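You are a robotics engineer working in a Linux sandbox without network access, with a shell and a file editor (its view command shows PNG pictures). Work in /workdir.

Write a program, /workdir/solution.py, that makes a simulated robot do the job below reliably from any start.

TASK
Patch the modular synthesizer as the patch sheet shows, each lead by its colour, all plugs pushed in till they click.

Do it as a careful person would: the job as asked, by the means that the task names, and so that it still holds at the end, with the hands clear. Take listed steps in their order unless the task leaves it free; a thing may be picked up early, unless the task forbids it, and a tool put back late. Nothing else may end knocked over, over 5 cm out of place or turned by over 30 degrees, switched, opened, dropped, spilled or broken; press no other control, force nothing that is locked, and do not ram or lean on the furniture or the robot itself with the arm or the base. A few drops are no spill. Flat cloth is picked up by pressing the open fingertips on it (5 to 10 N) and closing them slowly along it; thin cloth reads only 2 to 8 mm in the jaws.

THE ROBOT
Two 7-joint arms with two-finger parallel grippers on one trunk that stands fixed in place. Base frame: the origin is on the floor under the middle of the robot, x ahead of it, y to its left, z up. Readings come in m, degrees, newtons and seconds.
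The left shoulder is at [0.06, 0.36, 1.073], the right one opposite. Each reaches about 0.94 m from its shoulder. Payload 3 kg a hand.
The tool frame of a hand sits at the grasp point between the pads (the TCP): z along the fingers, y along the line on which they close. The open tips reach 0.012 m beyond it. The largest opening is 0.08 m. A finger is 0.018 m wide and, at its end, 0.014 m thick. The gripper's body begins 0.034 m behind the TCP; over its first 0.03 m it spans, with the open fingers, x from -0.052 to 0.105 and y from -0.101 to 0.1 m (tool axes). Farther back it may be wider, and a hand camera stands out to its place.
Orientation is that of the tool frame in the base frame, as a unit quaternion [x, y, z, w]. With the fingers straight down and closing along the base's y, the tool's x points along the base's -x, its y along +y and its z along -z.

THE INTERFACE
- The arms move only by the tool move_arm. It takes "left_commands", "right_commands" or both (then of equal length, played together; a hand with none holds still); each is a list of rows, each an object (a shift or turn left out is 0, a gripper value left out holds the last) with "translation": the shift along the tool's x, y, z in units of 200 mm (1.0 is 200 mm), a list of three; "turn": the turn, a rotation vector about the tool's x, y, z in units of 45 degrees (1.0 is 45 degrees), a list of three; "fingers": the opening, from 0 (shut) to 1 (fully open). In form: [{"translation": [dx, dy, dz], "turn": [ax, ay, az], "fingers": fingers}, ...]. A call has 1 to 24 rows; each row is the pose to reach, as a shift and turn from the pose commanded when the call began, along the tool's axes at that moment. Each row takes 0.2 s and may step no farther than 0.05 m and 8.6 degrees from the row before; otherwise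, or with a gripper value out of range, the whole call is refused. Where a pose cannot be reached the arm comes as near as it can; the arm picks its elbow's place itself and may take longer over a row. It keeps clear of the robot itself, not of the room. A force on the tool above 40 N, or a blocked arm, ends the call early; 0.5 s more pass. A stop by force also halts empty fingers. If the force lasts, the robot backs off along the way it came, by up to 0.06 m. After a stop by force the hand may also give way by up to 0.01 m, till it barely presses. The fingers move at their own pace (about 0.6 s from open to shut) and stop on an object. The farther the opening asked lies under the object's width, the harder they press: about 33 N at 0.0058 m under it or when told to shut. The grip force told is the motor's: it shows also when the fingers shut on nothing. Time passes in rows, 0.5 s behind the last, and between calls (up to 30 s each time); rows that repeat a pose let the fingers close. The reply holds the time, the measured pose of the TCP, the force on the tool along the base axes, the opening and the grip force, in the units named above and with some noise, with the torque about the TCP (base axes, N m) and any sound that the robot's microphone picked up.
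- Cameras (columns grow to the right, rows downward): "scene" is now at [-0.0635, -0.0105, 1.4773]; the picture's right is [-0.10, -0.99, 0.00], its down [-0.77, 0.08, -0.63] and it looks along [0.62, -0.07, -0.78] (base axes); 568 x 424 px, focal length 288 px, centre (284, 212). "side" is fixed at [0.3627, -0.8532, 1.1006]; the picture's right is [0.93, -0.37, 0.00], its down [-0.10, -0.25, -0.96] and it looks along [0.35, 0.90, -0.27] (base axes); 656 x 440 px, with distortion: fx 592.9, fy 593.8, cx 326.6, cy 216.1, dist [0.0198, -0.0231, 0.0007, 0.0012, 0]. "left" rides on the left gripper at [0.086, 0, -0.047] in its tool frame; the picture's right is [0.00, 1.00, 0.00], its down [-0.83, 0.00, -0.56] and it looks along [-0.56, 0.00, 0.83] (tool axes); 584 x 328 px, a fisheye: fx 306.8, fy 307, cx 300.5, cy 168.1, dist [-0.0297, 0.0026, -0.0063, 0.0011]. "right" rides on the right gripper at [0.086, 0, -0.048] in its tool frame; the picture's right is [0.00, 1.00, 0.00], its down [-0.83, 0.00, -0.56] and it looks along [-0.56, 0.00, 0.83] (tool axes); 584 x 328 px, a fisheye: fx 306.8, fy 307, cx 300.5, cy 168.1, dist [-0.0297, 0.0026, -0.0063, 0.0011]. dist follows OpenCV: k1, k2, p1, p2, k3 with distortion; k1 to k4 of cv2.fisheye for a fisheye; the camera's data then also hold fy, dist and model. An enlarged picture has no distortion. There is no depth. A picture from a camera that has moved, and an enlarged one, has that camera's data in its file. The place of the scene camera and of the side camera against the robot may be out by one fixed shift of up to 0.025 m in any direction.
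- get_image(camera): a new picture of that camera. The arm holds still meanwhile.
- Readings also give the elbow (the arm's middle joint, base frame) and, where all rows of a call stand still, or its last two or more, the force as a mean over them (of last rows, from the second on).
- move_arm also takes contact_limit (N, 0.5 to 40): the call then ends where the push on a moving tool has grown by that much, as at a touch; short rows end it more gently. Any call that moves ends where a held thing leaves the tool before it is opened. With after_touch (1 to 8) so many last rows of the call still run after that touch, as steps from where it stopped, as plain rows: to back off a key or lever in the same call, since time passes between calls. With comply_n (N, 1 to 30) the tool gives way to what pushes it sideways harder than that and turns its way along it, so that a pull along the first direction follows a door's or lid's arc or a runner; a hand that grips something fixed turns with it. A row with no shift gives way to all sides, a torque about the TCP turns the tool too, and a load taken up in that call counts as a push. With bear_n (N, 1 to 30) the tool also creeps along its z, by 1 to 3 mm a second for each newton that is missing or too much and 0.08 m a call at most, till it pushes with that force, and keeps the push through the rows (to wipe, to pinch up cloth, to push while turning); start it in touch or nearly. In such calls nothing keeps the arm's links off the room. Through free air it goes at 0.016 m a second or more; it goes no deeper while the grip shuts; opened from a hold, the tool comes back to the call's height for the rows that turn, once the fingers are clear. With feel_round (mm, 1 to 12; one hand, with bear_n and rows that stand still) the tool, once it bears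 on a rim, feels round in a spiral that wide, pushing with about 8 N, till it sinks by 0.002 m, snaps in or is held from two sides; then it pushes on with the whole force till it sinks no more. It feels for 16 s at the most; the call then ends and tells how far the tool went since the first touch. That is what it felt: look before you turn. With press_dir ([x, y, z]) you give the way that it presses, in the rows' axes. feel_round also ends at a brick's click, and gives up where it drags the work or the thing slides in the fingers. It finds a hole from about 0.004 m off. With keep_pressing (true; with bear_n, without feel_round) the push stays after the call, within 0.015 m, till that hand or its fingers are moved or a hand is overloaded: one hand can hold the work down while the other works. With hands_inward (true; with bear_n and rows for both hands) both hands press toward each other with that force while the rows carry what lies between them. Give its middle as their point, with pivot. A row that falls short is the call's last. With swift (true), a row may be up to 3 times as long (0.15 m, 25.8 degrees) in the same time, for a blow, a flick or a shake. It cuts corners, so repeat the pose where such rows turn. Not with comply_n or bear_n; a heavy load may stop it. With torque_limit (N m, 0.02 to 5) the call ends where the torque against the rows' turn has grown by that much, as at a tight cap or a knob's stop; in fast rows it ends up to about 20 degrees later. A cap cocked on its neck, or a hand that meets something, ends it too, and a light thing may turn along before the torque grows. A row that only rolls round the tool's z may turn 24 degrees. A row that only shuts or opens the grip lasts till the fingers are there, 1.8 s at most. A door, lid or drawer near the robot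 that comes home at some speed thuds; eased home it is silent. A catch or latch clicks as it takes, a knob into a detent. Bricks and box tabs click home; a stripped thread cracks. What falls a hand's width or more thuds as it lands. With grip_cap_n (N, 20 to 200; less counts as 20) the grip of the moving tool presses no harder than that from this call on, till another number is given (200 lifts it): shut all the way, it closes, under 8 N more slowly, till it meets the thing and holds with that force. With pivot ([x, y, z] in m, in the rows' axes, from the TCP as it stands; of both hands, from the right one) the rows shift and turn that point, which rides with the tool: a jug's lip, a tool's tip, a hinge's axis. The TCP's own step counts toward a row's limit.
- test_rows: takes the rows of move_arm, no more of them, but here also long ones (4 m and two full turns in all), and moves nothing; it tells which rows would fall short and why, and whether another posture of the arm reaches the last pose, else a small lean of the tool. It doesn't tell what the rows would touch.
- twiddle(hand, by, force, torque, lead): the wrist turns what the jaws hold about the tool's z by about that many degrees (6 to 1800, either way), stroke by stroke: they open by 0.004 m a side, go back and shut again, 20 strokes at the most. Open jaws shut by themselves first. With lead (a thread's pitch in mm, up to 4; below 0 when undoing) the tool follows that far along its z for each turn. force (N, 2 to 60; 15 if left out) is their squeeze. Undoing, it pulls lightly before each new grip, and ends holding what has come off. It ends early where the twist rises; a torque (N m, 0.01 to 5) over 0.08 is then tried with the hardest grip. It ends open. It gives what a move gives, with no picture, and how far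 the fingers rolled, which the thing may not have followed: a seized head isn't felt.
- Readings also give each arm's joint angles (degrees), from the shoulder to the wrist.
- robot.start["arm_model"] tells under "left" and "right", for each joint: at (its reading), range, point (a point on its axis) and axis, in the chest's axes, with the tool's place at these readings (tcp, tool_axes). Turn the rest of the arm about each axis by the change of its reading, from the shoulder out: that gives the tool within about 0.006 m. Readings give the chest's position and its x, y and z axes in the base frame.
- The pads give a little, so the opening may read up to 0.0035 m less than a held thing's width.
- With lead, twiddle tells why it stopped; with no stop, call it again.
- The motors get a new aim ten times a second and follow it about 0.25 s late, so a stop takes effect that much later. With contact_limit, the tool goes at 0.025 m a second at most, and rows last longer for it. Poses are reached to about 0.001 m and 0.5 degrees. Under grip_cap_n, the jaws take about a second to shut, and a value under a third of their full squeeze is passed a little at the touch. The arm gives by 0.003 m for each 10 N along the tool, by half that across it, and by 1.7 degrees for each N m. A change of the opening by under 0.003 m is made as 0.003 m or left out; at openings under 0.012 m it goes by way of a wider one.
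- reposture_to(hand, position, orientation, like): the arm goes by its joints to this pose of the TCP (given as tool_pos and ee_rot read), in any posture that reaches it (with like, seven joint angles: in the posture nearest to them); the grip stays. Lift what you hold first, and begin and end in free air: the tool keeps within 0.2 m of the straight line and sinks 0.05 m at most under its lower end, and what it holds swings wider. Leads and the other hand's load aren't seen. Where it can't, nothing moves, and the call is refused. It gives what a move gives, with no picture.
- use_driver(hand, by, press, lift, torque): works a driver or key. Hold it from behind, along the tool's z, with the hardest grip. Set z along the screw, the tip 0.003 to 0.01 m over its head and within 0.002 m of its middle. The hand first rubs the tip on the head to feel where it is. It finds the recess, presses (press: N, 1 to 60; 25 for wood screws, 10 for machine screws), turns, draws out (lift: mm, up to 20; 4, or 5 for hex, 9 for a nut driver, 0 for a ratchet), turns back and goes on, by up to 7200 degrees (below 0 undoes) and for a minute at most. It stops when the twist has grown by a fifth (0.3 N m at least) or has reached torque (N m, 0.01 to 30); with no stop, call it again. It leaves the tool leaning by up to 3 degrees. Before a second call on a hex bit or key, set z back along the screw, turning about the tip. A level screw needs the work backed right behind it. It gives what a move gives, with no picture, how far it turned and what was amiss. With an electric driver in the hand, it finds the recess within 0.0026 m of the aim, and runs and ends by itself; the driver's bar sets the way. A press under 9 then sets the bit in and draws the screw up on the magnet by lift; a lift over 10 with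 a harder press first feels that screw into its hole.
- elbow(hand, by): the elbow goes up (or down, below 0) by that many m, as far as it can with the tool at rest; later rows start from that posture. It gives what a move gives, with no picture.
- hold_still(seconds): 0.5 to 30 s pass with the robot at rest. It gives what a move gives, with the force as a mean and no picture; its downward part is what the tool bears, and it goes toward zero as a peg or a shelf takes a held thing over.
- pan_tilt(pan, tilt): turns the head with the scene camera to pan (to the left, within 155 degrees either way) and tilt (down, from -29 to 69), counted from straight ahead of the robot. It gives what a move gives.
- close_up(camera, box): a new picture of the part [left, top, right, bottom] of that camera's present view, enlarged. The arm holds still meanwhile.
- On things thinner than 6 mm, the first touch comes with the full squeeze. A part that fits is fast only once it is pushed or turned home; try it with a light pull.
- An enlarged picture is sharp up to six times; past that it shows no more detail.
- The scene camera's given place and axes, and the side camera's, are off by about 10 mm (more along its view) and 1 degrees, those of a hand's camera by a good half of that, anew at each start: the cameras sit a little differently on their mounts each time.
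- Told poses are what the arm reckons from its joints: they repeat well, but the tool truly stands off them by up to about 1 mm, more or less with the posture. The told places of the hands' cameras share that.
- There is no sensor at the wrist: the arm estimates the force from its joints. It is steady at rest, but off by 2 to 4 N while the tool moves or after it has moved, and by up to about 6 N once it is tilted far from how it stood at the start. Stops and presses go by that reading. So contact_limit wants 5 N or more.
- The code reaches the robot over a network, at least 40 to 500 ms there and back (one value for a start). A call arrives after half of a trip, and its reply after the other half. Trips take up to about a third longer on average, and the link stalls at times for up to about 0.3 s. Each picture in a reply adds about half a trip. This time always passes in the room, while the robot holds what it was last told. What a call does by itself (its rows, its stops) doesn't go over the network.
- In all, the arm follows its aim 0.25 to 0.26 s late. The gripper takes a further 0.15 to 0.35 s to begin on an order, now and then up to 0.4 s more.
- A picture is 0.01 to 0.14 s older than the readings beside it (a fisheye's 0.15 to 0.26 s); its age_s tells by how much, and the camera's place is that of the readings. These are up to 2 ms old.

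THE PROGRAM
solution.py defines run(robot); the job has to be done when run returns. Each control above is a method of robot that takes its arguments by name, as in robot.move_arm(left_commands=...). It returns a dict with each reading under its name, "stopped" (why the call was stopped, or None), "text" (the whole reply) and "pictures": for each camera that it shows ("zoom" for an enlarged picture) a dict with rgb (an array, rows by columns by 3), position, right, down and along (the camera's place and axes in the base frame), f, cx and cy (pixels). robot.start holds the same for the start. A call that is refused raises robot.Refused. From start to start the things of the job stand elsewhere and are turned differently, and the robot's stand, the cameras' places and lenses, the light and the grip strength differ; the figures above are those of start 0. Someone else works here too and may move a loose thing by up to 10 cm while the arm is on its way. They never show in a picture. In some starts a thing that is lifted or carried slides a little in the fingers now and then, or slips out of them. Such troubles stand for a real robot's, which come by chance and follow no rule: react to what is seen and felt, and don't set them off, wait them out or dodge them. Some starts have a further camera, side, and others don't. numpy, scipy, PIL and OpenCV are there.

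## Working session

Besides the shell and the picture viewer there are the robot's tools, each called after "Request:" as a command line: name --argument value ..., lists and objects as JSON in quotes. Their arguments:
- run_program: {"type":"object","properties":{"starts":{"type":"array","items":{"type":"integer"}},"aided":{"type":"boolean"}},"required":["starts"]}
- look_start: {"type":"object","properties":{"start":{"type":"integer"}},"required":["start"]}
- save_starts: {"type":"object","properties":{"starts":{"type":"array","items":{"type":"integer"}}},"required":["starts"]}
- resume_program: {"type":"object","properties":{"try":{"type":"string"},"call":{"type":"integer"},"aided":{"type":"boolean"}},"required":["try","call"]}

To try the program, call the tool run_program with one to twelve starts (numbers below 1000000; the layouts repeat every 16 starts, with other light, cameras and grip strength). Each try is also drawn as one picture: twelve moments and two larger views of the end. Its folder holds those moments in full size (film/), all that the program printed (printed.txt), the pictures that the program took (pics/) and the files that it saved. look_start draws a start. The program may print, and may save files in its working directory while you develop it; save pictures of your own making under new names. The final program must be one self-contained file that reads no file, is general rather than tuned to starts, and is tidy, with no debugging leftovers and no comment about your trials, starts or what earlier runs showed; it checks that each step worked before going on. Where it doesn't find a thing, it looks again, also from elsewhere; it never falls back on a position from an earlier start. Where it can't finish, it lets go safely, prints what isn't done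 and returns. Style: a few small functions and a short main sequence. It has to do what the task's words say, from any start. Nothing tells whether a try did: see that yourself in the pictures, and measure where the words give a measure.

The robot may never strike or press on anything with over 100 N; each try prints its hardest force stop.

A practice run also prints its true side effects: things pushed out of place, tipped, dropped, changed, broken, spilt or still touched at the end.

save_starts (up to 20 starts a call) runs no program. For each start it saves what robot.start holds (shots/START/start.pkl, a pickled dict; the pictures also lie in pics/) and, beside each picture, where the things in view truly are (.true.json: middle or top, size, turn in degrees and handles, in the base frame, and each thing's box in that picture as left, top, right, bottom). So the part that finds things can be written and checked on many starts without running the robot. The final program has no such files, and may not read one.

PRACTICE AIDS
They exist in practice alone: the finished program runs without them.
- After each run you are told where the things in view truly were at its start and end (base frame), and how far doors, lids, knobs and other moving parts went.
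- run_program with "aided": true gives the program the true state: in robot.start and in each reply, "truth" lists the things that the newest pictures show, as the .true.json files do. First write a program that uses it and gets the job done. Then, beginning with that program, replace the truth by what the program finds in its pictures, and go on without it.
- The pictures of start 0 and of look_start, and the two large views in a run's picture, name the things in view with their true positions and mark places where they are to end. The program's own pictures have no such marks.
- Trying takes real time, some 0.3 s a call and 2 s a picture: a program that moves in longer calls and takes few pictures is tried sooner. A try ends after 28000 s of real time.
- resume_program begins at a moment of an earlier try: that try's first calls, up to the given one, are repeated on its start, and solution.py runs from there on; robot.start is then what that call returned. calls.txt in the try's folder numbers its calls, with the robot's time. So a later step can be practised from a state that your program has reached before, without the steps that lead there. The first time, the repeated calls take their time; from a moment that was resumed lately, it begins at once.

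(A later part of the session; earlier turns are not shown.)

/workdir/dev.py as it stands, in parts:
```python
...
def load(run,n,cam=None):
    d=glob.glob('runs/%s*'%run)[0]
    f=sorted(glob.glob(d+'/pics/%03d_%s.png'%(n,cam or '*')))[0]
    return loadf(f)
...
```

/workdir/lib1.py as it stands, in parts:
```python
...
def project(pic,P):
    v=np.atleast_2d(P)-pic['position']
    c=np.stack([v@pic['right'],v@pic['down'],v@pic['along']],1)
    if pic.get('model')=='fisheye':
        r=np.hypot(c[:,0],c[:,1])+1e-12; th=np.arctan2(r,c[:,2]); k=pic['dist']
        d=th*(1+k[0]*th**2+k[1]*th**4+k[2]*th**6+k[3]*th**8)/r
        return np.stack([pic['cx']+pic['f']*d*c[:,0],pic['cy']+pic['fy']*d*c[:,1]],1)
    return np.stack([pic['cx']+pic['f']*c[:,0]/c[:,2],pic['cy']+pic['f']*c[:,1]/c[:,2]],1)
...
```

View /workdir/v/m.png

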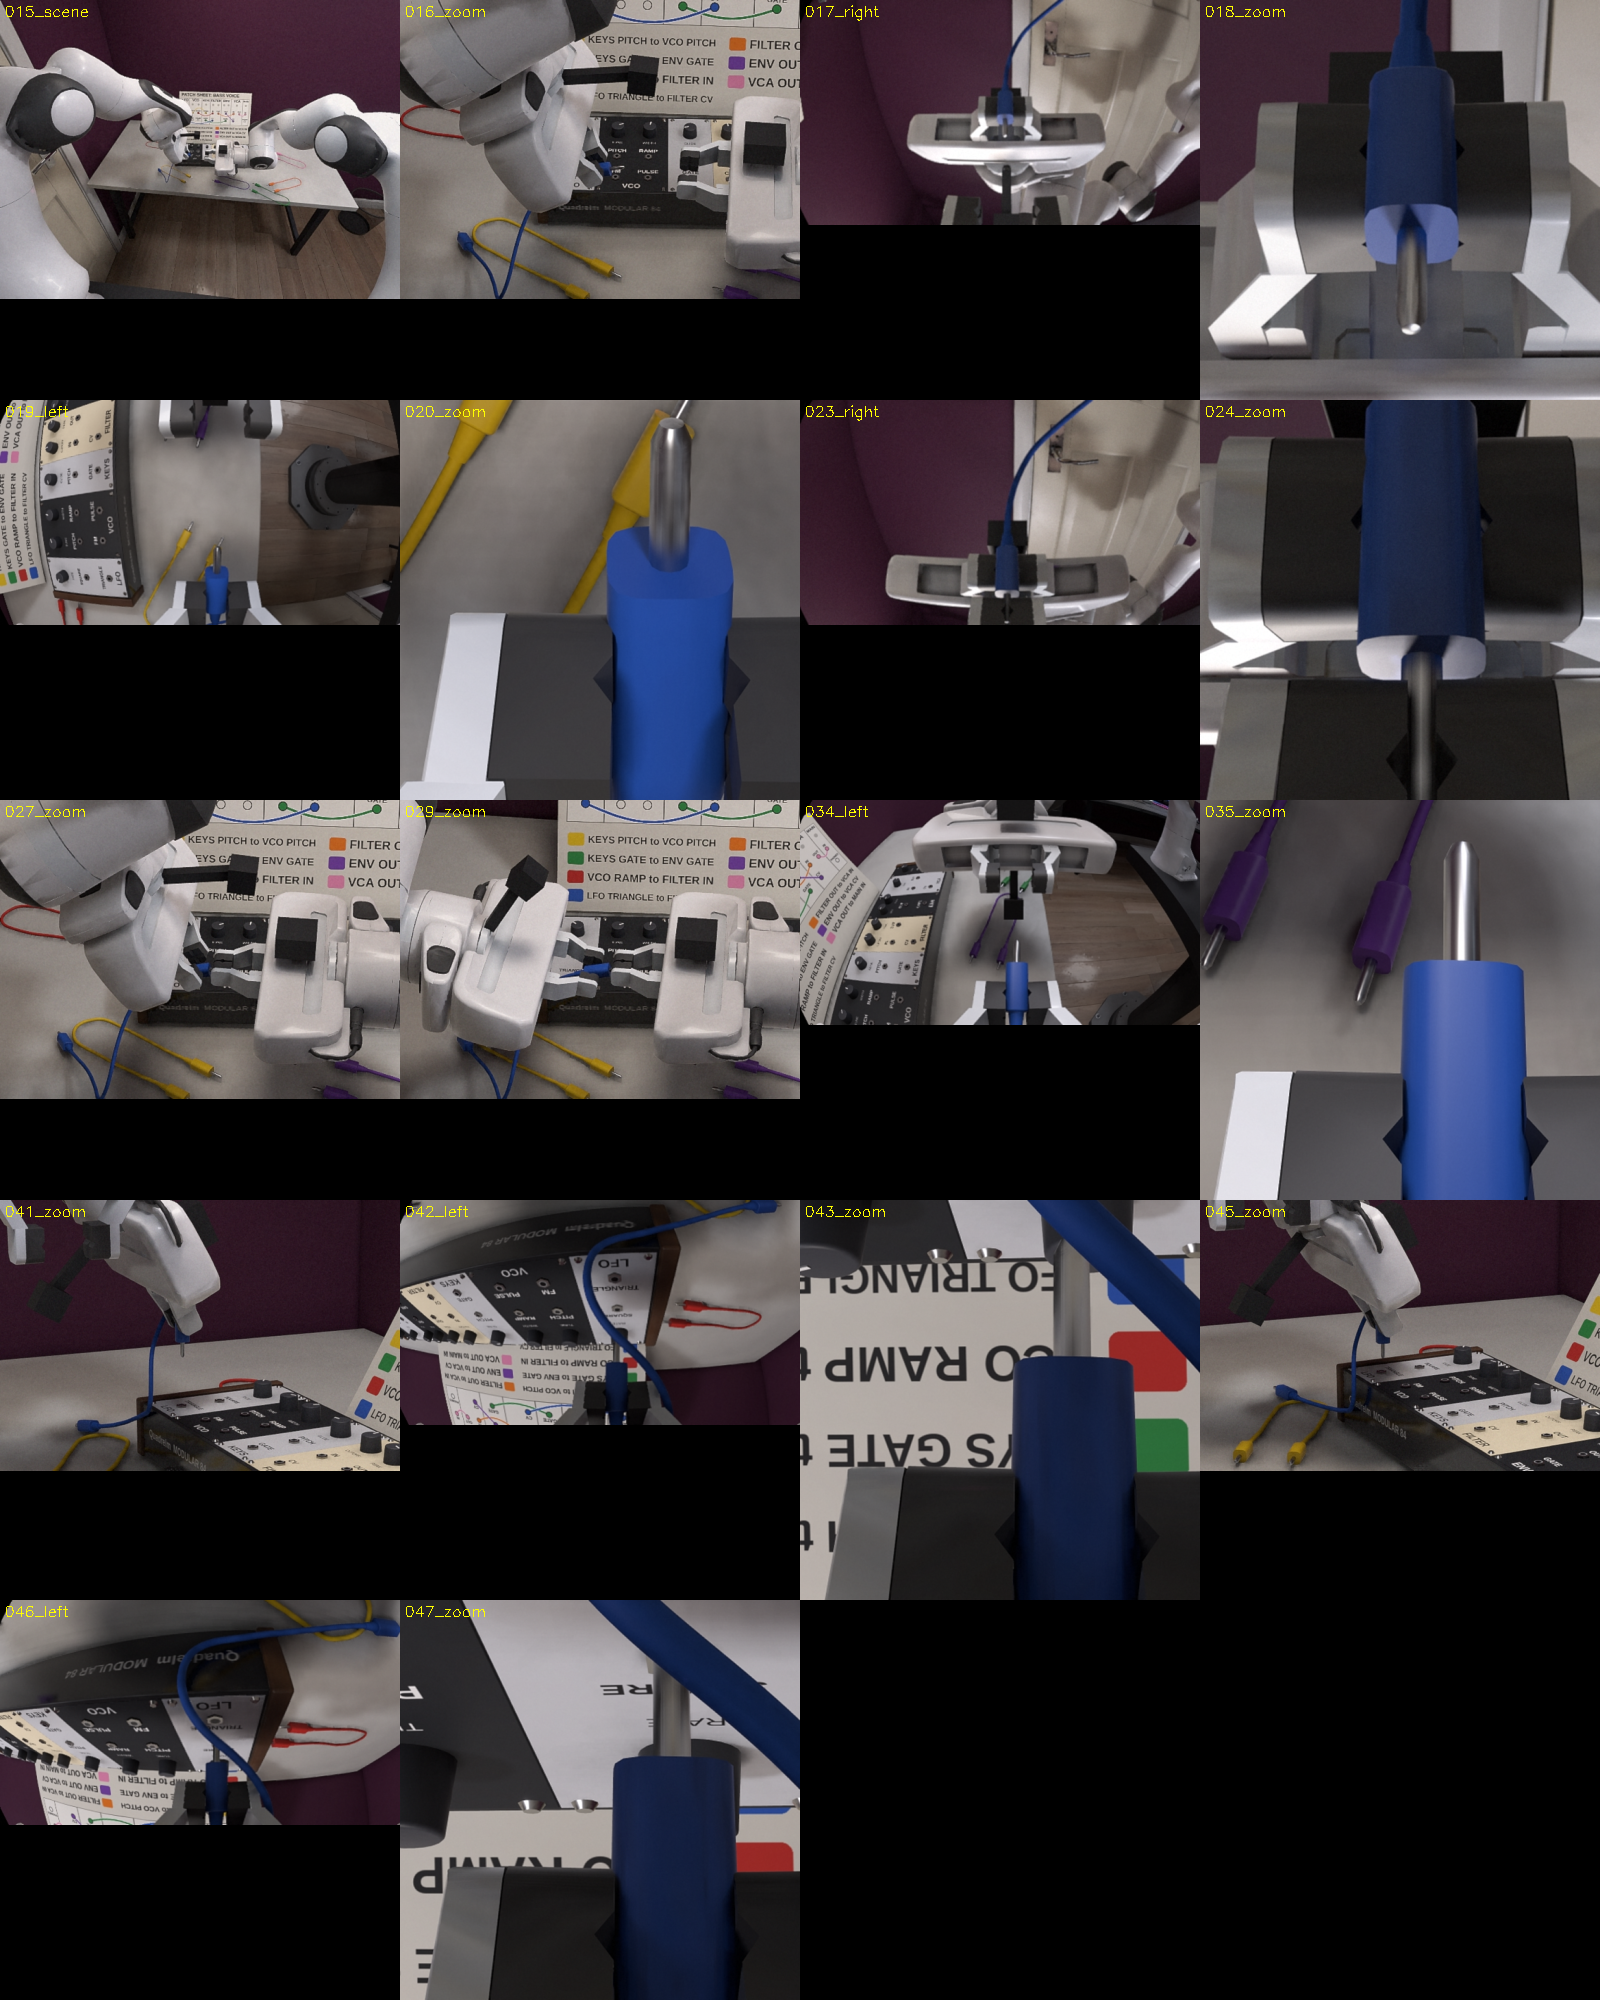

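```bash
cd /workdir && cat > t1.py <<'EOF'
import pickle,json,numpy as np,cv2
from lib1 import *
def top(pic,z,x0=0.4,x1=1.15,y0=-0.65,y1=0.65,res=0.002):
    X,Y=np.meshgrid(np.arange(x1,x0,-res),np.arange(y1,y0,-res),indexing='ij')
    uv=project(pic,np.stack([X,Y,X*0+z],-1).reshape(-1,3)).reshape(*X.shape,2).astype(np.float32)-0.5
    return cv2.remap(pic['rgb'],uv[...,0],uv[...,1],cv2.INTER_LINEAR)
rows=[]
for s in range(16):
    st=pickle.load(open(f'shots/{s}/start.pkl','rb'))
    t=json.load(open(f'shots/{s}/pics/000_scene.true.json'))
    print(s,st['left_tool_pos'],st['right_tool_pos'],st['head pan, tilt'],list(st['pictures']),{x['foot_top_z'][0] for x in t['things'] if 'foot_top_z' in x})
    if s in(0,3,6,11): rows.append(np.hstack([top(st['pictures'][c],0.794) for c in('left','right','scene')]))
cv2.imwrite('v/a.png',np.vstack(rows)[...,::-1])
print(st.keys()); print({k:v for k,v in st['pictures']['left'].items() if k!='rgb'}); print(st['arm_model']['left'])
EOF
python3 t1.py
```

```text
0 [0.5096, 0.2262, 1.0314] [0.4512, -0.2791, 1.0368] [-6.0, 51.2] ['scene', 'right', 'left', 'side'] {0.74}
1 [0.5079, 0.2148, 1.0032] [0.6119, -0.2904, 1.0581] [8.6, 46.1] ['scene', 'right', 'left', 'side'] {0.74}
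2 [0.4819, 0.2858, 1.007] [0.5015, -0.1394, 1.0653] [9.9, 45.2] ['scene', 'right', 'left', 'side'] {0.74, 0.739}
3 [0.6048, 0.2337, 1.0246] [0.579, -0.233, 1.0077] [-3.3, 44.8] ['scene', 'right', 'left', 'side'] {0.74}
4 [0.645, 0.1412, 1.0265] [0.5225, -0.3844, 1.0552] [-6.3, 45.3] ['scene', 'right', 'left', 'side'] {0.74}
5 [0.5394, 0.1457, 1.0678] [0.586, -0.3765, 0.9984] [-1.2, 48.0] ['scene', 'right', 'left', 'side'] {0.74}
6 [0.4799, 0.0702, 1.0314] [0.519, -0.28, 1.0883] [-0.1, 43.9] ['scene', 'right', 'left', 'side'] {0.74, 0.738}
7 [0.4877, 0.1739, 1.0022] [0.5967, -0.2688, 1.0769] [1.5, 44.1] ['scene', 'right', 'left', 'side'] {0.74}
8 [0.6075, 0.3222, 1.0257] [0.5327, -0.1844, 1.0495] [4.6, 44.7] ['scene', 'right', 'left', 'side'] {0.739, 0.74}
9 [0.5889, 0.233, 1.0256] [0.639, -0.2791, 1.016] [3.1, 43.3] ['scene', 'right', 'left', 'side'] {0.74}
10 [0.5255, 0.3202, 1.0701] [0.5594, -0.2054, 1.0431] [5.3, 44.5] ['scene', 'right', 'left', 'side'] {0.74}
11 [0.527, 0.1712, 1.0104] [0.4782, -0.2899, 1.075] [-3.9, 45.6] ['scene', 'right', 'left', 'side'] {0.74, 0.738, 0.739}
12 [0.4638, 0.2495, 1.108] [0.6669, -0.2063, 1.1007] [-1.1, 45.5] ['scene', 'right', 'left', 'side'] {0.74, 0.739}
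13 [0.5992, 0.2615, 1.0698] [0.5827, -0.2909, 1.0673] [-0.9, 44.4] ['scene', 'right', 'left', 'side'] {0.74}
14 [0.6675, 0.2016, 1.0449] [0.5779, -0.338, 1.0636] [-7.8, 44.8] ['scene', 'right', 'left', 'side'] {0.74}
15 [0.6077, 0.2548, 1.0558] [0.5772, -0.1834, 1.0079] [3.3, 45.8] ['scene', 'right', 'left', 'side'] {0.74}
dict_keys(['stopped', 'text', 'time', 'left_tool_pos', 'left_ee_rot', 'left_contact_force', 'left_moment', 'left_width', 'left_gripper_force', 'left_joint angles', 'left_elbow', 'right_tool_pos', 'right_ee_rot', 'right_contact_force', 'right_moment', 'right_width', 'right_gripper_force', 'right_joint angles', 'right_elbow', 'chest position', 'chest axes', 'head pan, tilt', 'pictures', 'arm_model'])
{'position': array([0.5214, 0.2549, 1.1031]), 'right': array([-0.0015,  1.    , -0.001 ]), 'down': array([0.8272, 0.0018, 0.562 ]), 'along': array([ 0.562 , -0.    , -0.8272]), 'f': 306.8, 'cx': 300.5, 'cy': 168.1, 'fy': 307.0, 'dist': array([-0.0297,  0.0026, -0.0063,  0.0011]), 'model': 'fisheye', 'age_s': 0.198}
{'at': [5.21, 2.56, 5.71, 117.74, -0.23, 59.7, 11.17], 'range': [[-164.0, 164.0], [-99.0, 99.0], [-164.0, 164.0], [6.0, 174.0], [-164.0, 164.0], [-33.0, 179.0], [-209.0, 119.0]], 'point': [[0.06, 0.36, 0.0], [0.06, 0.36, 0.0], [0.074, 0.3587, 0.3157], [0.155, 0.3431, 0.312], [0.5213, 0.272, 0.1896], [0.5213, 0.272, 0.1896], [0.6077, 0.255, 0.0827]], 'axis': [[0.0, 0.0, -1.0], [0.0907, 0.9959, 0.0], [-0.0444, 0.004, -0.999], [0.1892, 0.9819, -0.0044], [-0.8476, 0.1656, 0.5042], [0.1912, 0.9816, -0.001], [-0.0001, 0.001, 1.0]], 'slides': [False, False, False, False, False, False, False], 'tcp': [0.6077, 0.2549, -0.0173], 'tool_axes': [[-1.0, -0.0026, -0.0001], [-0.0026, 1.0, -0.001], [0.0001, -0.001, -1.0]]}
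```

View /workdir/v/a.png

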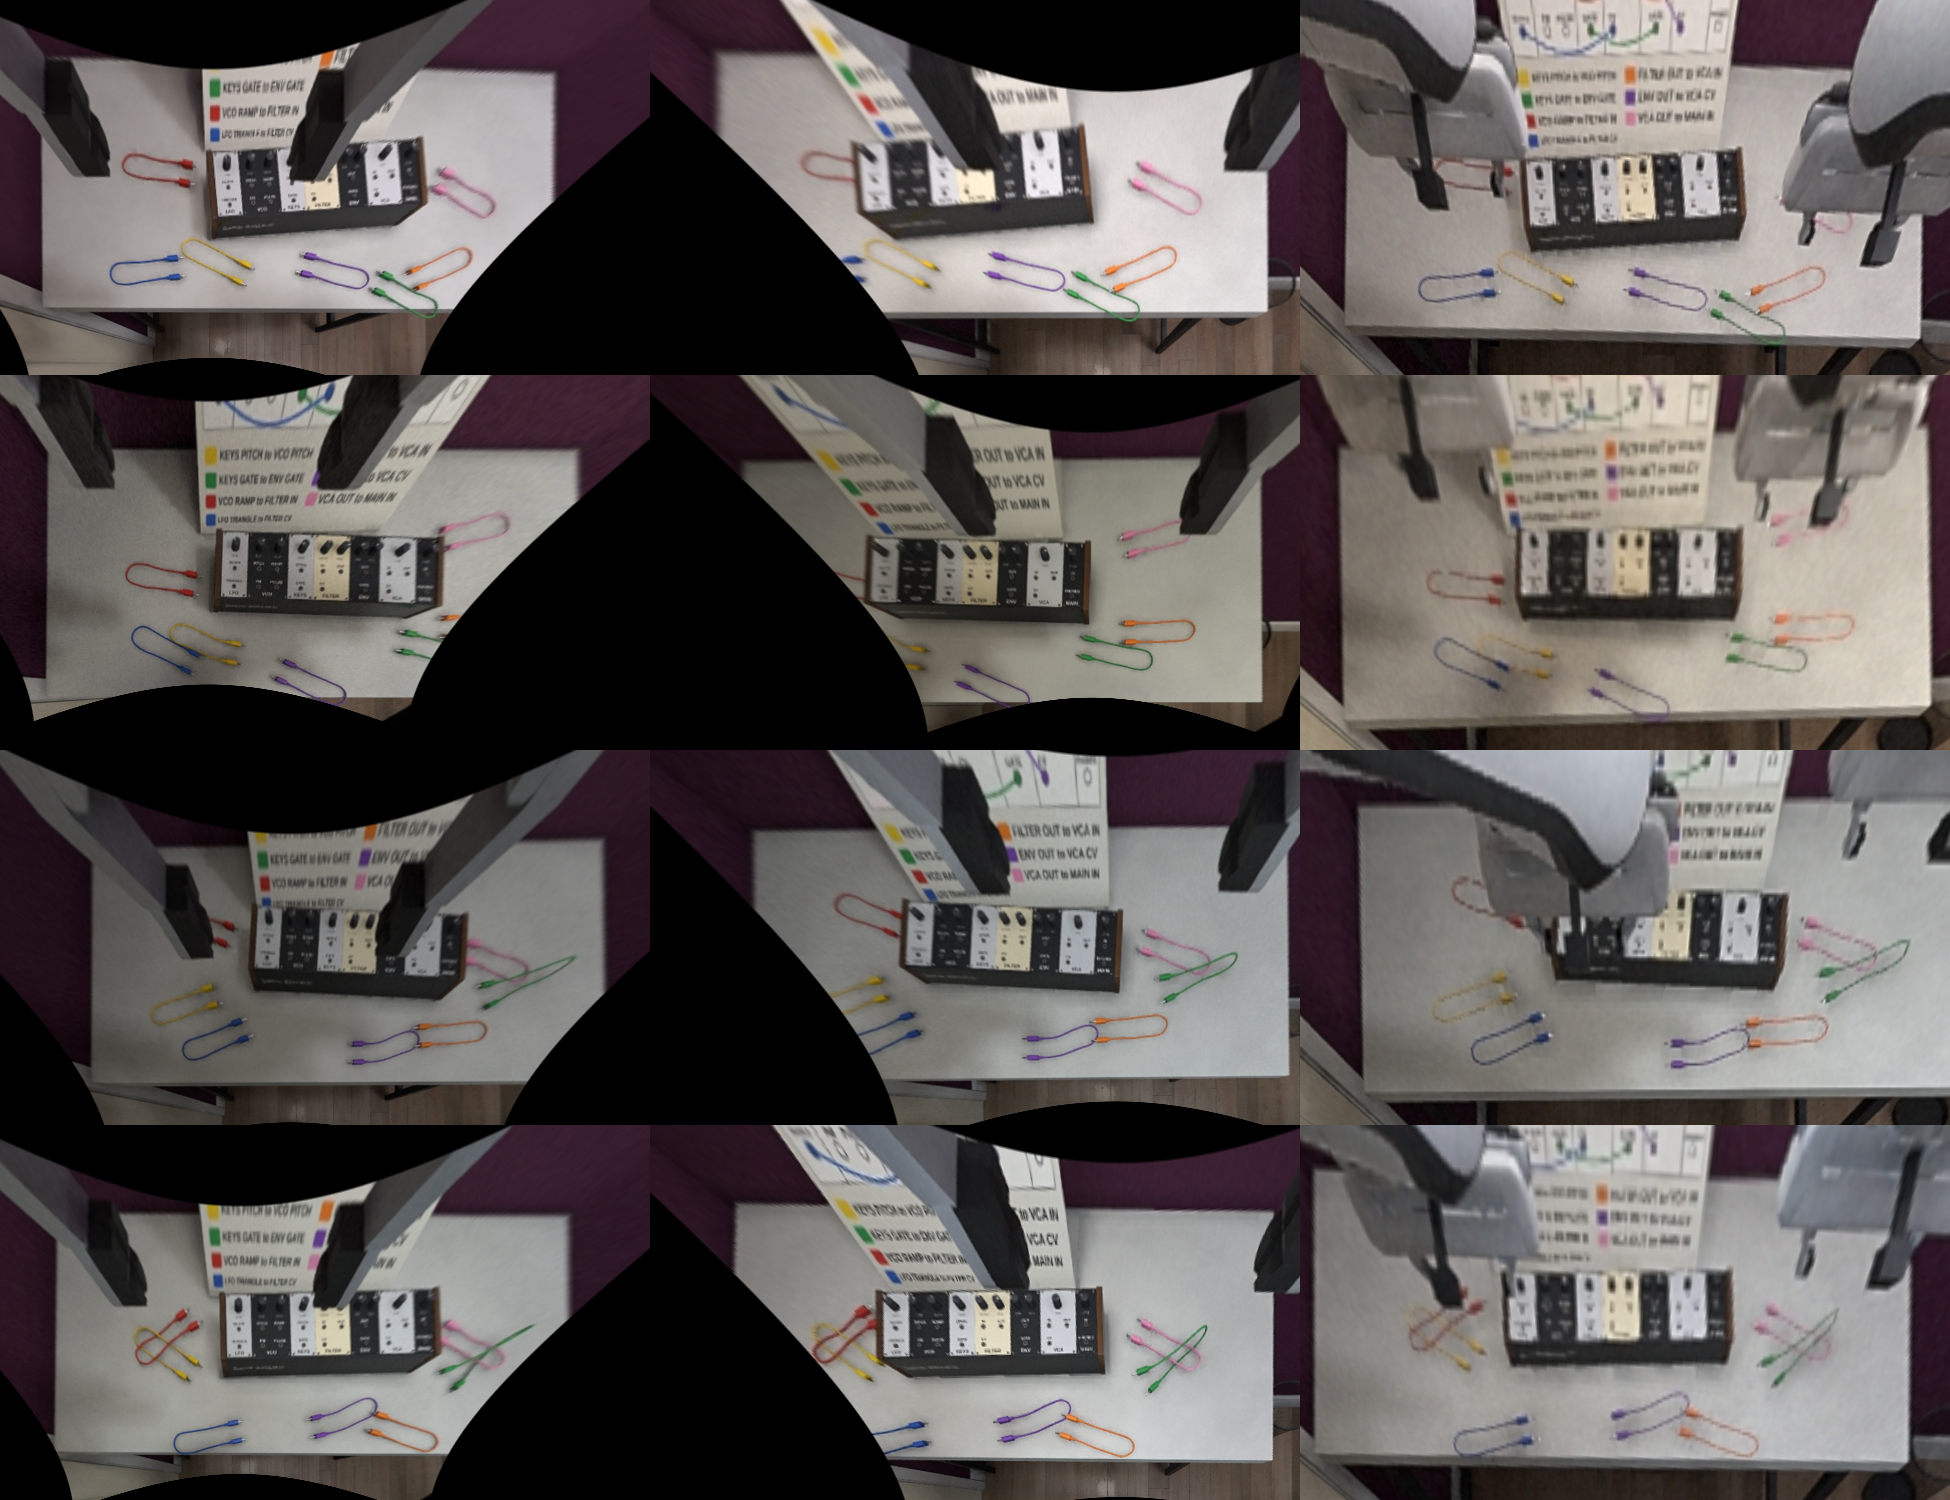

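```bash
cd /workdir && cat > t2.py <<'EOF'
import pickle,json,numpy as np,cv2
ims=[]
for s in (0,3):
    st=pickle.load(open(f'shots/{s}/start.pkl','rb'))
    a=cv2.resize(st['pictures']['side']['rgb'],None,fx=1.5,fy=1.5,interpolation=cv2.INTER_CUBIC)
    b=cv2.resize(st['pictures']['scene']['rgb'][20:240,140:380],None,fx=3,fy=3,interpolation=cv2.INTER_CUBIC)
    ims.append(np.hstack([cv2.resize(a,(984,660)),b]))
cv2.imwrite('v/a.png',np.vstack(ims)[...,::-1])
EOF
python3 t2.py
```

```text
(no output)
```

View /workdir/v/a.png

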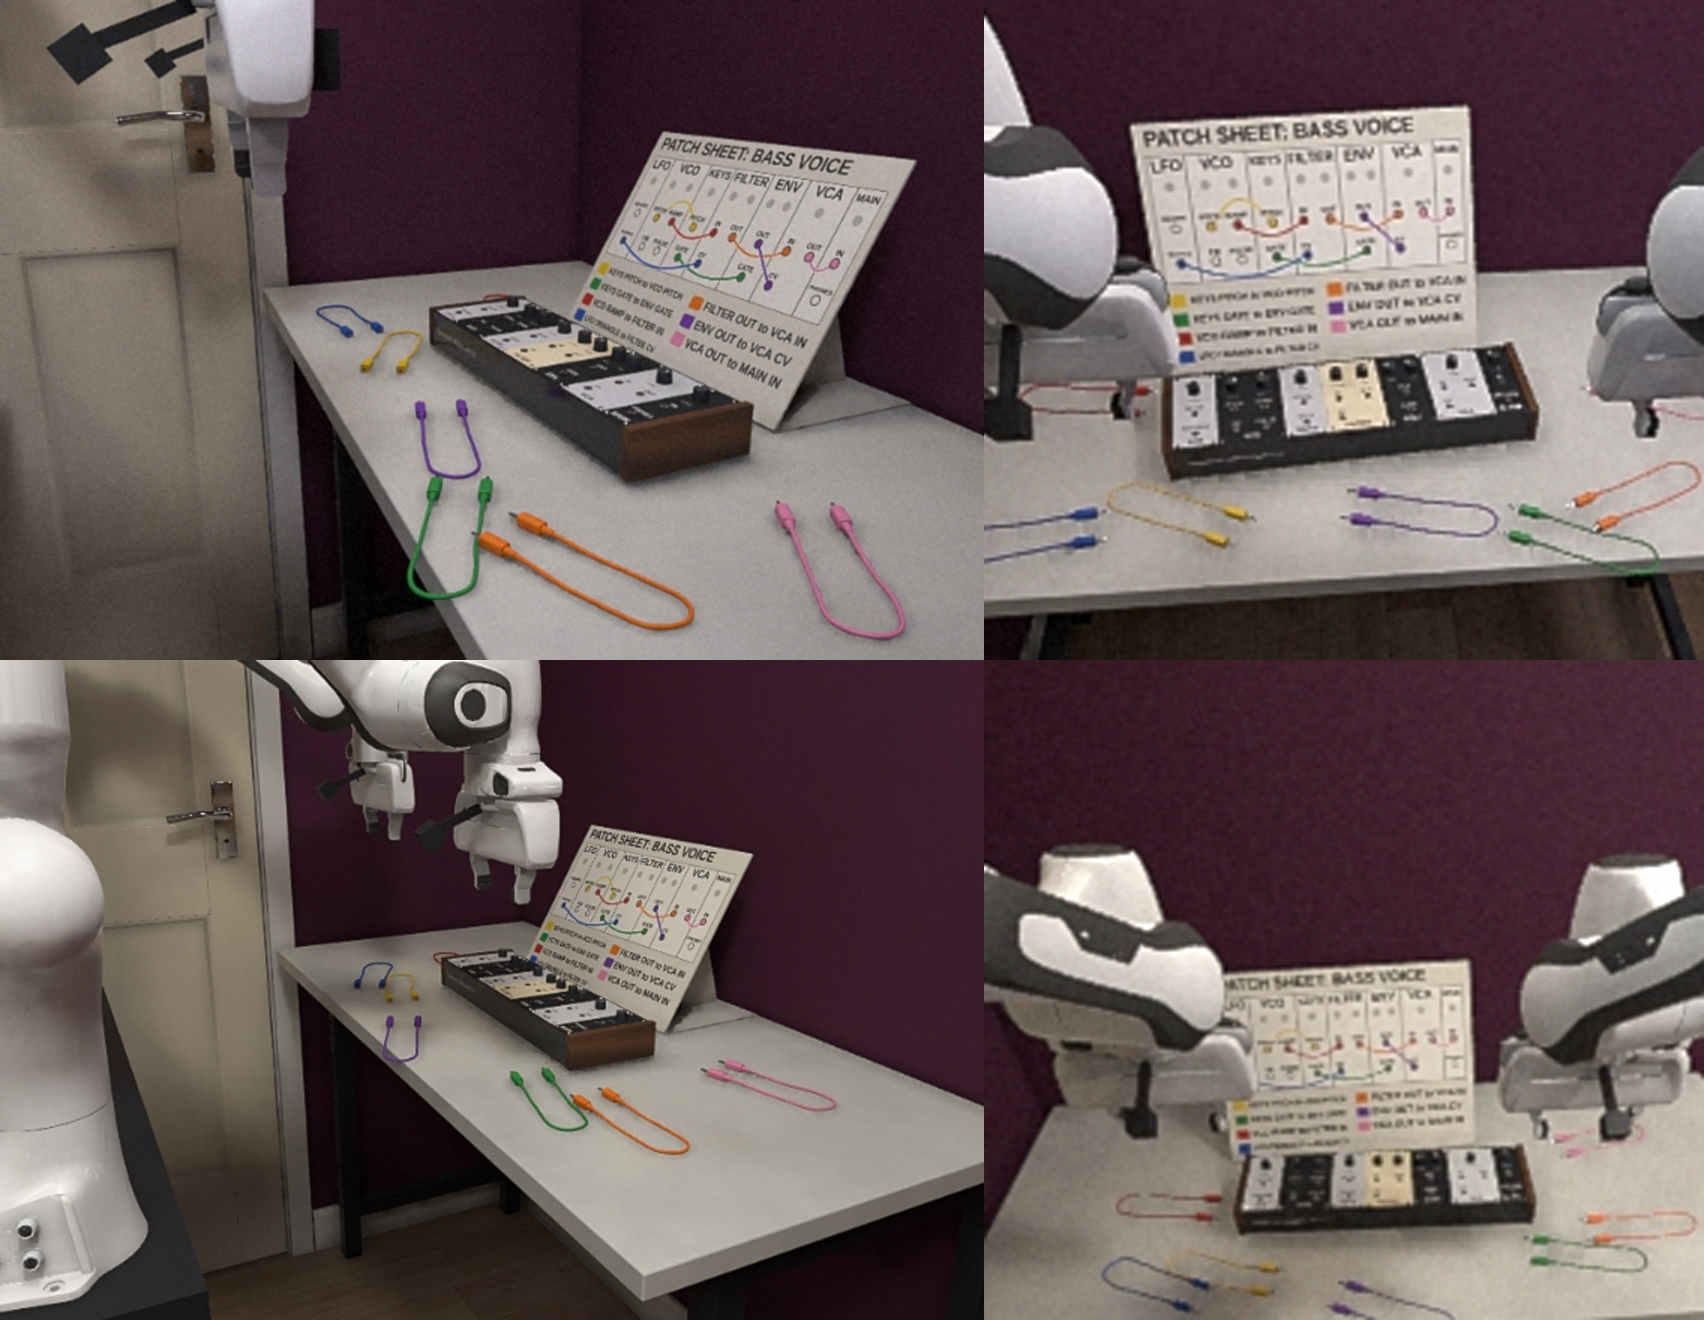

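```bash
cd /workdir && mkdir -p p && cat > p/a_base.py <<'EOF'
"""Patches a modular synthesizer as its patch sheet shows.

Each plug is taken off the table, passed for a moment to the other hand so that
it can be gripped along the fingers, and then pushed into its jack.
Lengths are in metres and angles in degrees.
"""
import cv2
import numpy as np
from scipy.optimize import least_squares
from scipy.spatial.transform import Rotation

# The synthesizer in its own frame: x to the right along the rows of jacks, y to
# the back, z up, origin on top of the first jack.
JACKS = {name: np.array([x, y, 0]) / 1000 for name, (x, y) in {
    'LFO SQUARE': (0, 0), 'LFO TRIANGLE': (0, -36), 'VCO PITCH': (48, 0),
    'VCO FM': (48, -36), 'VCO RAMP': (84, 0), 'VCO PULSE': (84, -36),
    'KEYS PITCH': (132, 0), 'KEYS GATE': (132, -36), 'FILTER IN': (175, 0),
    'FILTER CV': (175, -36), 'FILTER OUT': (211, 0), 'ENV OUT': (259, 0),
    'ENV GATE': (259, -36), 'VCA IN': (307, 0), 'VCA CV': (307, -36),
    'VCA OUT': (343, 0), 'MAIN IN': (381, 0), 'MAIN PHONES': (381, -36)}.items()}
MODULE_EDGES = np.array([-25, 25, 107, 157, 229, 289, 361, 401]) / 1000
MODULE_IS_LIGHT = np.array([0, 1, 0, 1, 1, 0, 1, 0, 0])
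CASE = np.array([[-0.038, -0.062, -0.054], [0.414, 0.072, 0.002]])
BENCH_HEIGHT = 0.74

# The hand camera in the tool frame.
LENS = np.array([0.086, 0, -0.047])
GAZE = np.array([-0.56, 0, 0.83])
UP = np.array([0, 0, 1.0])


class Trouble(Exception):
    """A step did not work; the plug has to be found again."""


# ---------------------------------------------------------------- geometry

def unit(vector):
    return np.asarray(vector, float) / np.linalg.norm(vector)


def frame(angles):
    """Tool axes for (yaw, tilt, roll); all zero is fingers down, camera toward the robot."""
    yaw, tilt, roll = angles
    return Rotation.from_euler('ZYX', [yaw, 180 - tilt, roll], degrees=True).as_matrix()


class Pose:
    """A rigid frame; calling it takes its own points to the outer frame."""

    def __init__(self, origin, axes):
        self.origin, self.axes = np.asarray(origin, float), np.asarray(axes, float)

    @classmethod
    def level(cls, origin, heading):
        return cls(origin, Rotation.from_euler('z', heading, degrees=True).as_matrix())

    def __call__(self, points):
        return np.asarray(points) @ self.axes.T + self.origin

    def local(self, points):
        return (np.asarray(points) - self.origin) @ self.axes

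    def nudged(self, shift, turn=(0, 0, 0)):
        """This frame shifted and turned (rotation vector, radians) along its own axes."""
        return Pose(self(shift), self.axes @ Rotation.from_rotvec(turn).as_matrix())

    @property
    def heading(self):
        return np.degrees(np.arctan2(self.axes[1, 0], self.axes[0, 0]))


class View:
    """A picture with its camera; `mount` corrects the camera's told place."""

    def __init__(self, picture, mount=np.zeros(6)):
        self.data, self.rgb = picture, picture['rgb']
        axes = np.stack([picture['right'], picture['down'], picture['along']], 1)
        self.pose = Pose(picture['position'], axes).nudged(mount[:3], mount[3:])

    def project(self, points):
        """Pixel indices (column, row) of points in the base frame."""
        data, local = self.data, self.pose.local(points)
        if data.get('model') == 'fisheye':
            radius = np.hypot(local[..., 0], local[..., 1]) + 1e-12
            angle = np.arctan2(radius, local[..., 2])
            scale = angle * np.polyval([*data['dist'][::-1], 1], angle ** 2) / radius
        else:
            scale = 1 / np.maximum(local[..., 2], 1e-6)
        focal = [data['f'], data.get('fy', data['f'])]
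        return local[..., :2] * scale[..., None] * focal + [data['cx'] - 0.5, data['cy'] - 0.5]

    def sees(self, point, margin=0):
        pixel = self.project(point)
        return bool(np.all(pixel >= margin) and np.all(pixel < np.array(self.rgb.shape[1::-1]) - margin))

    def flatten(self, plane, low, high, step):
        """The picture as it lies on the xy plane of a pose: rows along y, columns along x."""
        xs, ys = (np.arange(a, b + step / 2, step) for a, b in zip(low, high))
        grid = np.stack(np.meshgrid(xs, ys, [0.0]), -1)[:, :, 0]
        return cv2.remap(self.rgb, self.project(plane(grid)).astype(np.float32), None, cv2.INTER_LINEAR)


def grey(rgb):
    return cv2.cvtColor(rgb, cv2.COLOR_RGB2GRAY).astype(np.float32)


def best_match(image, template):
    """Score and sub-pixel (column, row) of the template's best place."""
    scores = cv2.matchTemplate(image, template.astype(np.float32), cv2.TM_CCOEFF_NORMED)
    _, score, _, (column, row) = cv2.minMaxLoc(scores[1:-1, 1:-1])
    near = scores[row:row + 3, column:column + 3]
    offset = [(a - c) / min(2 * (a - 2 * b + c), -1e-6) for a, b, c in (near[1], near[:, 1])]
    return score, np.array([column + 1, row + 1]) + np.clip(offset, -1, 1)


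def find_panel(view):
    """Score and rough pose of the synthesizer, by its light and dark modules."""
    step, low, high = 0.003, np.array([-0.5, -0.3]), np.array([0.5, 0.3])
    corner = CASE[0, :2] - [0, 0.02]
    xs, ys = np.arange(corner[0], CASE[1, 0], step), np.arange(corner[1], 0.03, step)
    template = np.outer(ys > -0.057, MODULE_IS_LIGHT[np.searchsorted(MODULE_EDGES, xs)])
    found = []
    for heading in range(-130, -49, 2):
        plane = Pose.level([0.75, 0, BENCH_HEIGHT - CASE[0, 2]], heading)
        score, place = best_match(grey(view.flatten(plane, low, high, step)), template)
        found.append((score, plane.nudged([*(low + place * step - corner), 0])))
    return max(found, key=lambda item: item[0])
EOF
cat > t3.py <<'EOF'
import pickle,time
exec(open('p/a_base.py').read())
for s in range(16):
    st=pickle.load(open(f'shots/{s}/start.pkl','rb'))
    t=time.time(); o=[]
    for c in('left','right','scene'):
        sc,P=find_panel(View(st['pictures'][c])); o.append('%.2f %s %.0f'%(sc,P([0.19,0,0])[:2].round(3),P.heading+90))
    print(s,o,round(time.time()-t,1))
EOF
python3 t3.py
```

```text
0 ['0.70 [0.788 0.012] 4', '0.81 [0.801 0.003] 4', '0.91 [ 0.767 -0.019] 4'] 2.2
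1 ['0.89 [0.771 0.02 ] -4', '0.86 [0.776 0.019] -4', '0.84 [0.761 0.032] -4'] 1.9
2 ['0.75 [0.793 0.113] -2', '0.93 [0.784 0.133] -2', '0.87 [0.791 0.141] -4'] 1.7
3 ['0.88 [ 0.758 -0.01 ] -2', '0.91 [ 0.749 -0.007] -2', '0.92 [ 0.768 -0.009] 0'] 2.0
4 ['0.88 [ 0.79  -0.079] 0', '0.88 [ 0.772 -0.09 ] -2', '0.92 [ 0.764 -0.07 ] -2'] 1.7
5 ['0.89 [ 0.759 -0.013] 8', '0.71 [ 0.751 -0.009] 8', '0.93 [ 0.769 -0.022] 8'] 2.0
6 ['0.80 [ 0.762 -0.066] -2', '0.89 [ 0.768 -0.074] -4', '0.75 [ 0.789 -0.092] -2'] 1.7
7 ['0.91 [0.775 0.025] 8', '0.92 [0.767 0.037] 8', '0.86 [0.747 0.041] 6'] 2.0
8 ['0.89 [0.791 0.086] 0', '0.93 [0.793 0.091] -2', '0.90 [0.799 0.107] -2'] 1.7
9 ['0.88 [0.798 0.065] 2', '0.67 [0.806 0.073] 0', '0.86 [0.773 0.062] 0'] 2.0
10 ['0.88 [0.755 0.075] 0', '0.89 [0.773 0.065] 0', '0.92 [0.78  0.079] 0'] 1.7
11 ['0.87 [ 0.748 -0.012] 2', '0.93 [ 0.748 -0.032] 0', '0.91 [0.778 0.011] 0'] 1.9
12 ['0.92 [0.756 0.046] -6', '0.81 [0.768 0.035] -6', '0.87 [0.818 0.027] -8'] 1.7
13 ['0.92 [0.76 0.05] -6', '0.91 [0.763 0.042] -6', '0.93 [0.758 0.008] -6'] 2.0
14 ['0.78 [ 0.78  -0.053] 0', '0.90 [ 0.772 -0.064] -2', '0.85 [ 0.764 -0.073] -4'] 1.7
15 ['0.89 [0.781 0.032] 4', '0.78 [0.759 0.017] 2', '0.88 [0.717 0.03 ] 4'] 2.0
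```

```bash
cd /workdir && cat > p/b_arm.py <<'EOF'


# ---------------------------------------------------------------- the arms

class Arm:
    """One arm with its camera. `position` and `angles` are the pose last commanded."""

    def __init__(self, robot, name):
        self.robot, self.name, self.reply = robot, name, robot.start
        self.side = 1 if name == 'left' else -1
        self.mount, self.angles = np.zeros(6), np.zeros(3)
        self.adopt_measured()
        self.picture = robot.start['pictures'][name]
        camera = View(self.picture).pose
        self.camera = Pose(self.tool.local(camera.origin), self.tool.axes.T @ camera.axes)

    @property
    def tool(self):
        return Pose(self.reply[self.name + '_tool_pos'],
                    Rotation.from_quat(self.reply[self.name + '_ee_rot']).as_matrix())

    @property
    def width(self):
        return self.reply[self.name + '_width']

    def adopt_measured(self):
        turn = Rotation.from_matrix(self.tool.axes @ frame([0, 0, 0]))
        angles = turn.as_euler('ZYX', degrees=True) * [1, -1, -1]
        if abs(self.angles[1]) > 85:
            angles = self.angles.copy()
        angles[0] += 360 * np.round((self.angles[0] - angles[0]) / 360)
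        self.position, self.angles = self.tool.origin, angles

    def path(self, stops, step, pivot):
        """Poses, one per row, through the stops; `pivot` (tool frame) goes straight."""
        position, angles, poses = self.position, self.angles, []
        for goal, goal_angles in stops:
            goal_angles = angles if goal_angles is None else np.array(goal_angles, float)
            start, end = position + frame(angles) @ pivot, goal + frame(goal_angles) @ pivot
            count = max(1, np.linalg.norm(goal - position) / step, np.linalg.norm(goal_angles - angles) / 7.5)
            for part in np.linspace(0, 1, int(np.ceil(count)) + 1)[1:]:
                between = angles + (goal_angles - angles) * part
                poses.append((start + (end - start) * part - frame(between) @ pivot, between))
            position, angles = np.array(goal, float), goal_angles
        return poses

    def rows(self, poses, **extra):
        axes = frame(self.angles)
        return [{'translation': (axes.T @ (position - self.position) / 0.2).tolist(),
                 'turn': (Rotation.from_matrix(axes.T @ frame(angles)).as_rotvec(degrees=True) / 45).tolist(),
                 **extra} for position, angles in poses]

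    def follow(self, stops, step=0.04, pause=0, opening=None, pivot=np.zeros(3), give=0.002, **options):
        """Moves through (position, angles) stops; False if the arm was stopped or fell short."""
        poses = self.path(stops, step, pivot)
        poses += poses[-1:] * pause
        extra = {} if opening is None else {'fingers': opening / 0.08}
        for first in range(0, len(poses), 24):
            batch = poses[first:first + 24]
            self.reply = self.robot.move_arm(**{self.name + '_commands': self.rows(batch, **extra)}, **options)
            self.position, self.angles = batch[-1]
            lag = np.linalg.norm(self.tool.origin - self.position)
            twist = np.degrees(Rotation.from_matrix(self.tool.axes.T @ frame(self.angles)).magnitude())
            failed = self.reply['stopped'] or lag > give + 0.008 or twist > 5
            if failed or lag > give:
                self.adopt_measured()
            if failed:
                return False
        return True

    def move(self, position, angles=None, **options):
        return self.follow([(np.asarray(position, float), angles)], **options)

    def settle(self):
        """Takes out what the arm lags behind its aim."""
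        goal = self.position
        for _ in range(3):
            if np.linalg.norm(self.tool.origin - goal) < 0.00025:
                break
            self.position = self.tool.origin
            self.move(goal, pause=1)

    def grip(self, opening):
        self.move(self.position, opening=opening, give=0.006)
        return self.width

    def look(self):
        self.reply = self.robot.get_image(camera=self.name)
        return View(self.reply['pictures'][self.name], self.mount)

    def zoom(self, point, half):
        """An enlarged picture, `half` pixels of the whole view to each side of a point."""
        right, down, along = (self.tool.axes @ self.camera.axes).T
        whole = dict(self.picture, position=self.tool(self.camera.origin), right=right, down=down, along=along)
        size = np.array(whole['rgb'].shape[1::-1])
        middle = np.clip(View(whole, self.mount).project(point), half, size - half).astype(int)
        box = np.r_[middle - half, middle + half].tolist()
        self.reply = self.robot.close_up(camera=self.name, box=box)
        return View(self.reply['pictures']['zoom'], self.mount)

    def aim(self, point, angles, distance):
        """Puts the point in the middle of the camera's view."""
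        return self.move(point - frame(angles) @ (LENS + distance * GAZE), angles, pause=2)

    def park(self):
        return self.move([0.5, 0.3 * self.side, 1.06], [0, 0, 0])
EOF
cat > p/dbg.py <<'EOF'


def _brief(r, n):
    extra=[l for l in r['text'].split('\n') if not l.startswith(('left_','right_','chest','head','time','left joints','right joints'))]
    return '%s t=%.1f at %s F %s w %s q %s el %s %s'%(n,r['time'],r[n+'_tool_pos'],r[n+'_contact_force'],r[n+'_width'],np.round(r[n+'_joint angles']).astype(int).tolist(),np.round(r[n+'_elbow'],2).tolist(),extra or '')
_follow=Arm.follow
def _f(self,*a,**k):
    ok=_follow(self,*a,**k); print('   ','ok ' if ok else 'BAD',_brief(self.reply,self.name),np.round(self.angles).tolist()); return ok
Arm.follow=_f
np.set_printoptions(precision=4,suppress=True,linewidth=200)
EOF
cat > e7.py <<'EOF'
import time
def run(robot):
    t0=time.time()
    L,R=Arm(robot,'left'),Arm(robot,'right')
    for a in(L,R): a.move([0.5,0.3*a.side,1.08],[0,0,0],opening=0)
    robot.pan_tilt(pan=0,tilt=32)
    robot.get_image(camera='scene')
    f=[]
    for a in(L,R):
        a.move([0.55,0.2*a.side,1.06],[0,10,0],pause=2); f.append(find_panel(a.look()))
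    sc,P=max(f,key=lambda x:x[0]); print(sc,P.origin,P.heading)
    h=P.heading+90
    for a,u in((L,0.095),(R,0.285)):
        c=P([u,-0.018,0])
        a.move(P([0.19-0.08*a.side,-0.15,0.2]),[h,35,0],pause=2); a.look()
        for ang,d in(((0,25),0.18),((55,15),0.2),((-55,15),0.2),((0,0),0.2)):
            a.aim(c,[h+ang[0],ang[1],0],d); v=a.look()
        a.zoom(c,150)
        a.park()
    for a in(L,R):
        ang=[-90*a.side+h,90,0]; p=P([0.19-0.15*a.side,-0.16,0.15])
        try:
            a.reply=robot.reposture_to(hand=a.name,position=p.tolist(),orientation=Rotation.from_matrix(frame(ang)).as_quat().tolist(),like=[13,39,0,106,104,74,-148])
            print('repost',_brief(a.reply,a.name)); a.angles=np.array(ang,float); a.position=p
            a.move(P([0.19+0.1*a.side,-0.16,0.15]))
            a.move(P([0.19-0.15*a.side,-0.16,0.3]))
            p=np.array([0.5,0.3*a.side,1.06])
            a.reply=robot.reposture_to(hand=a.name,position=p.tolist(),orientation=[0,1,0,0],like=[5,0,0,120,0,60,5])
            print('repost',_brief(a.reply,a.name)); a.angles=np.zeros(3); a.position=p
        except robot.Refused as e: print('refused',e)
    print('real',time.time()-t0)
EOF
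cat p/a_base.py p/b_arm.py p/dbg.py e7.py > solution.py
```

```text
(no output)
```

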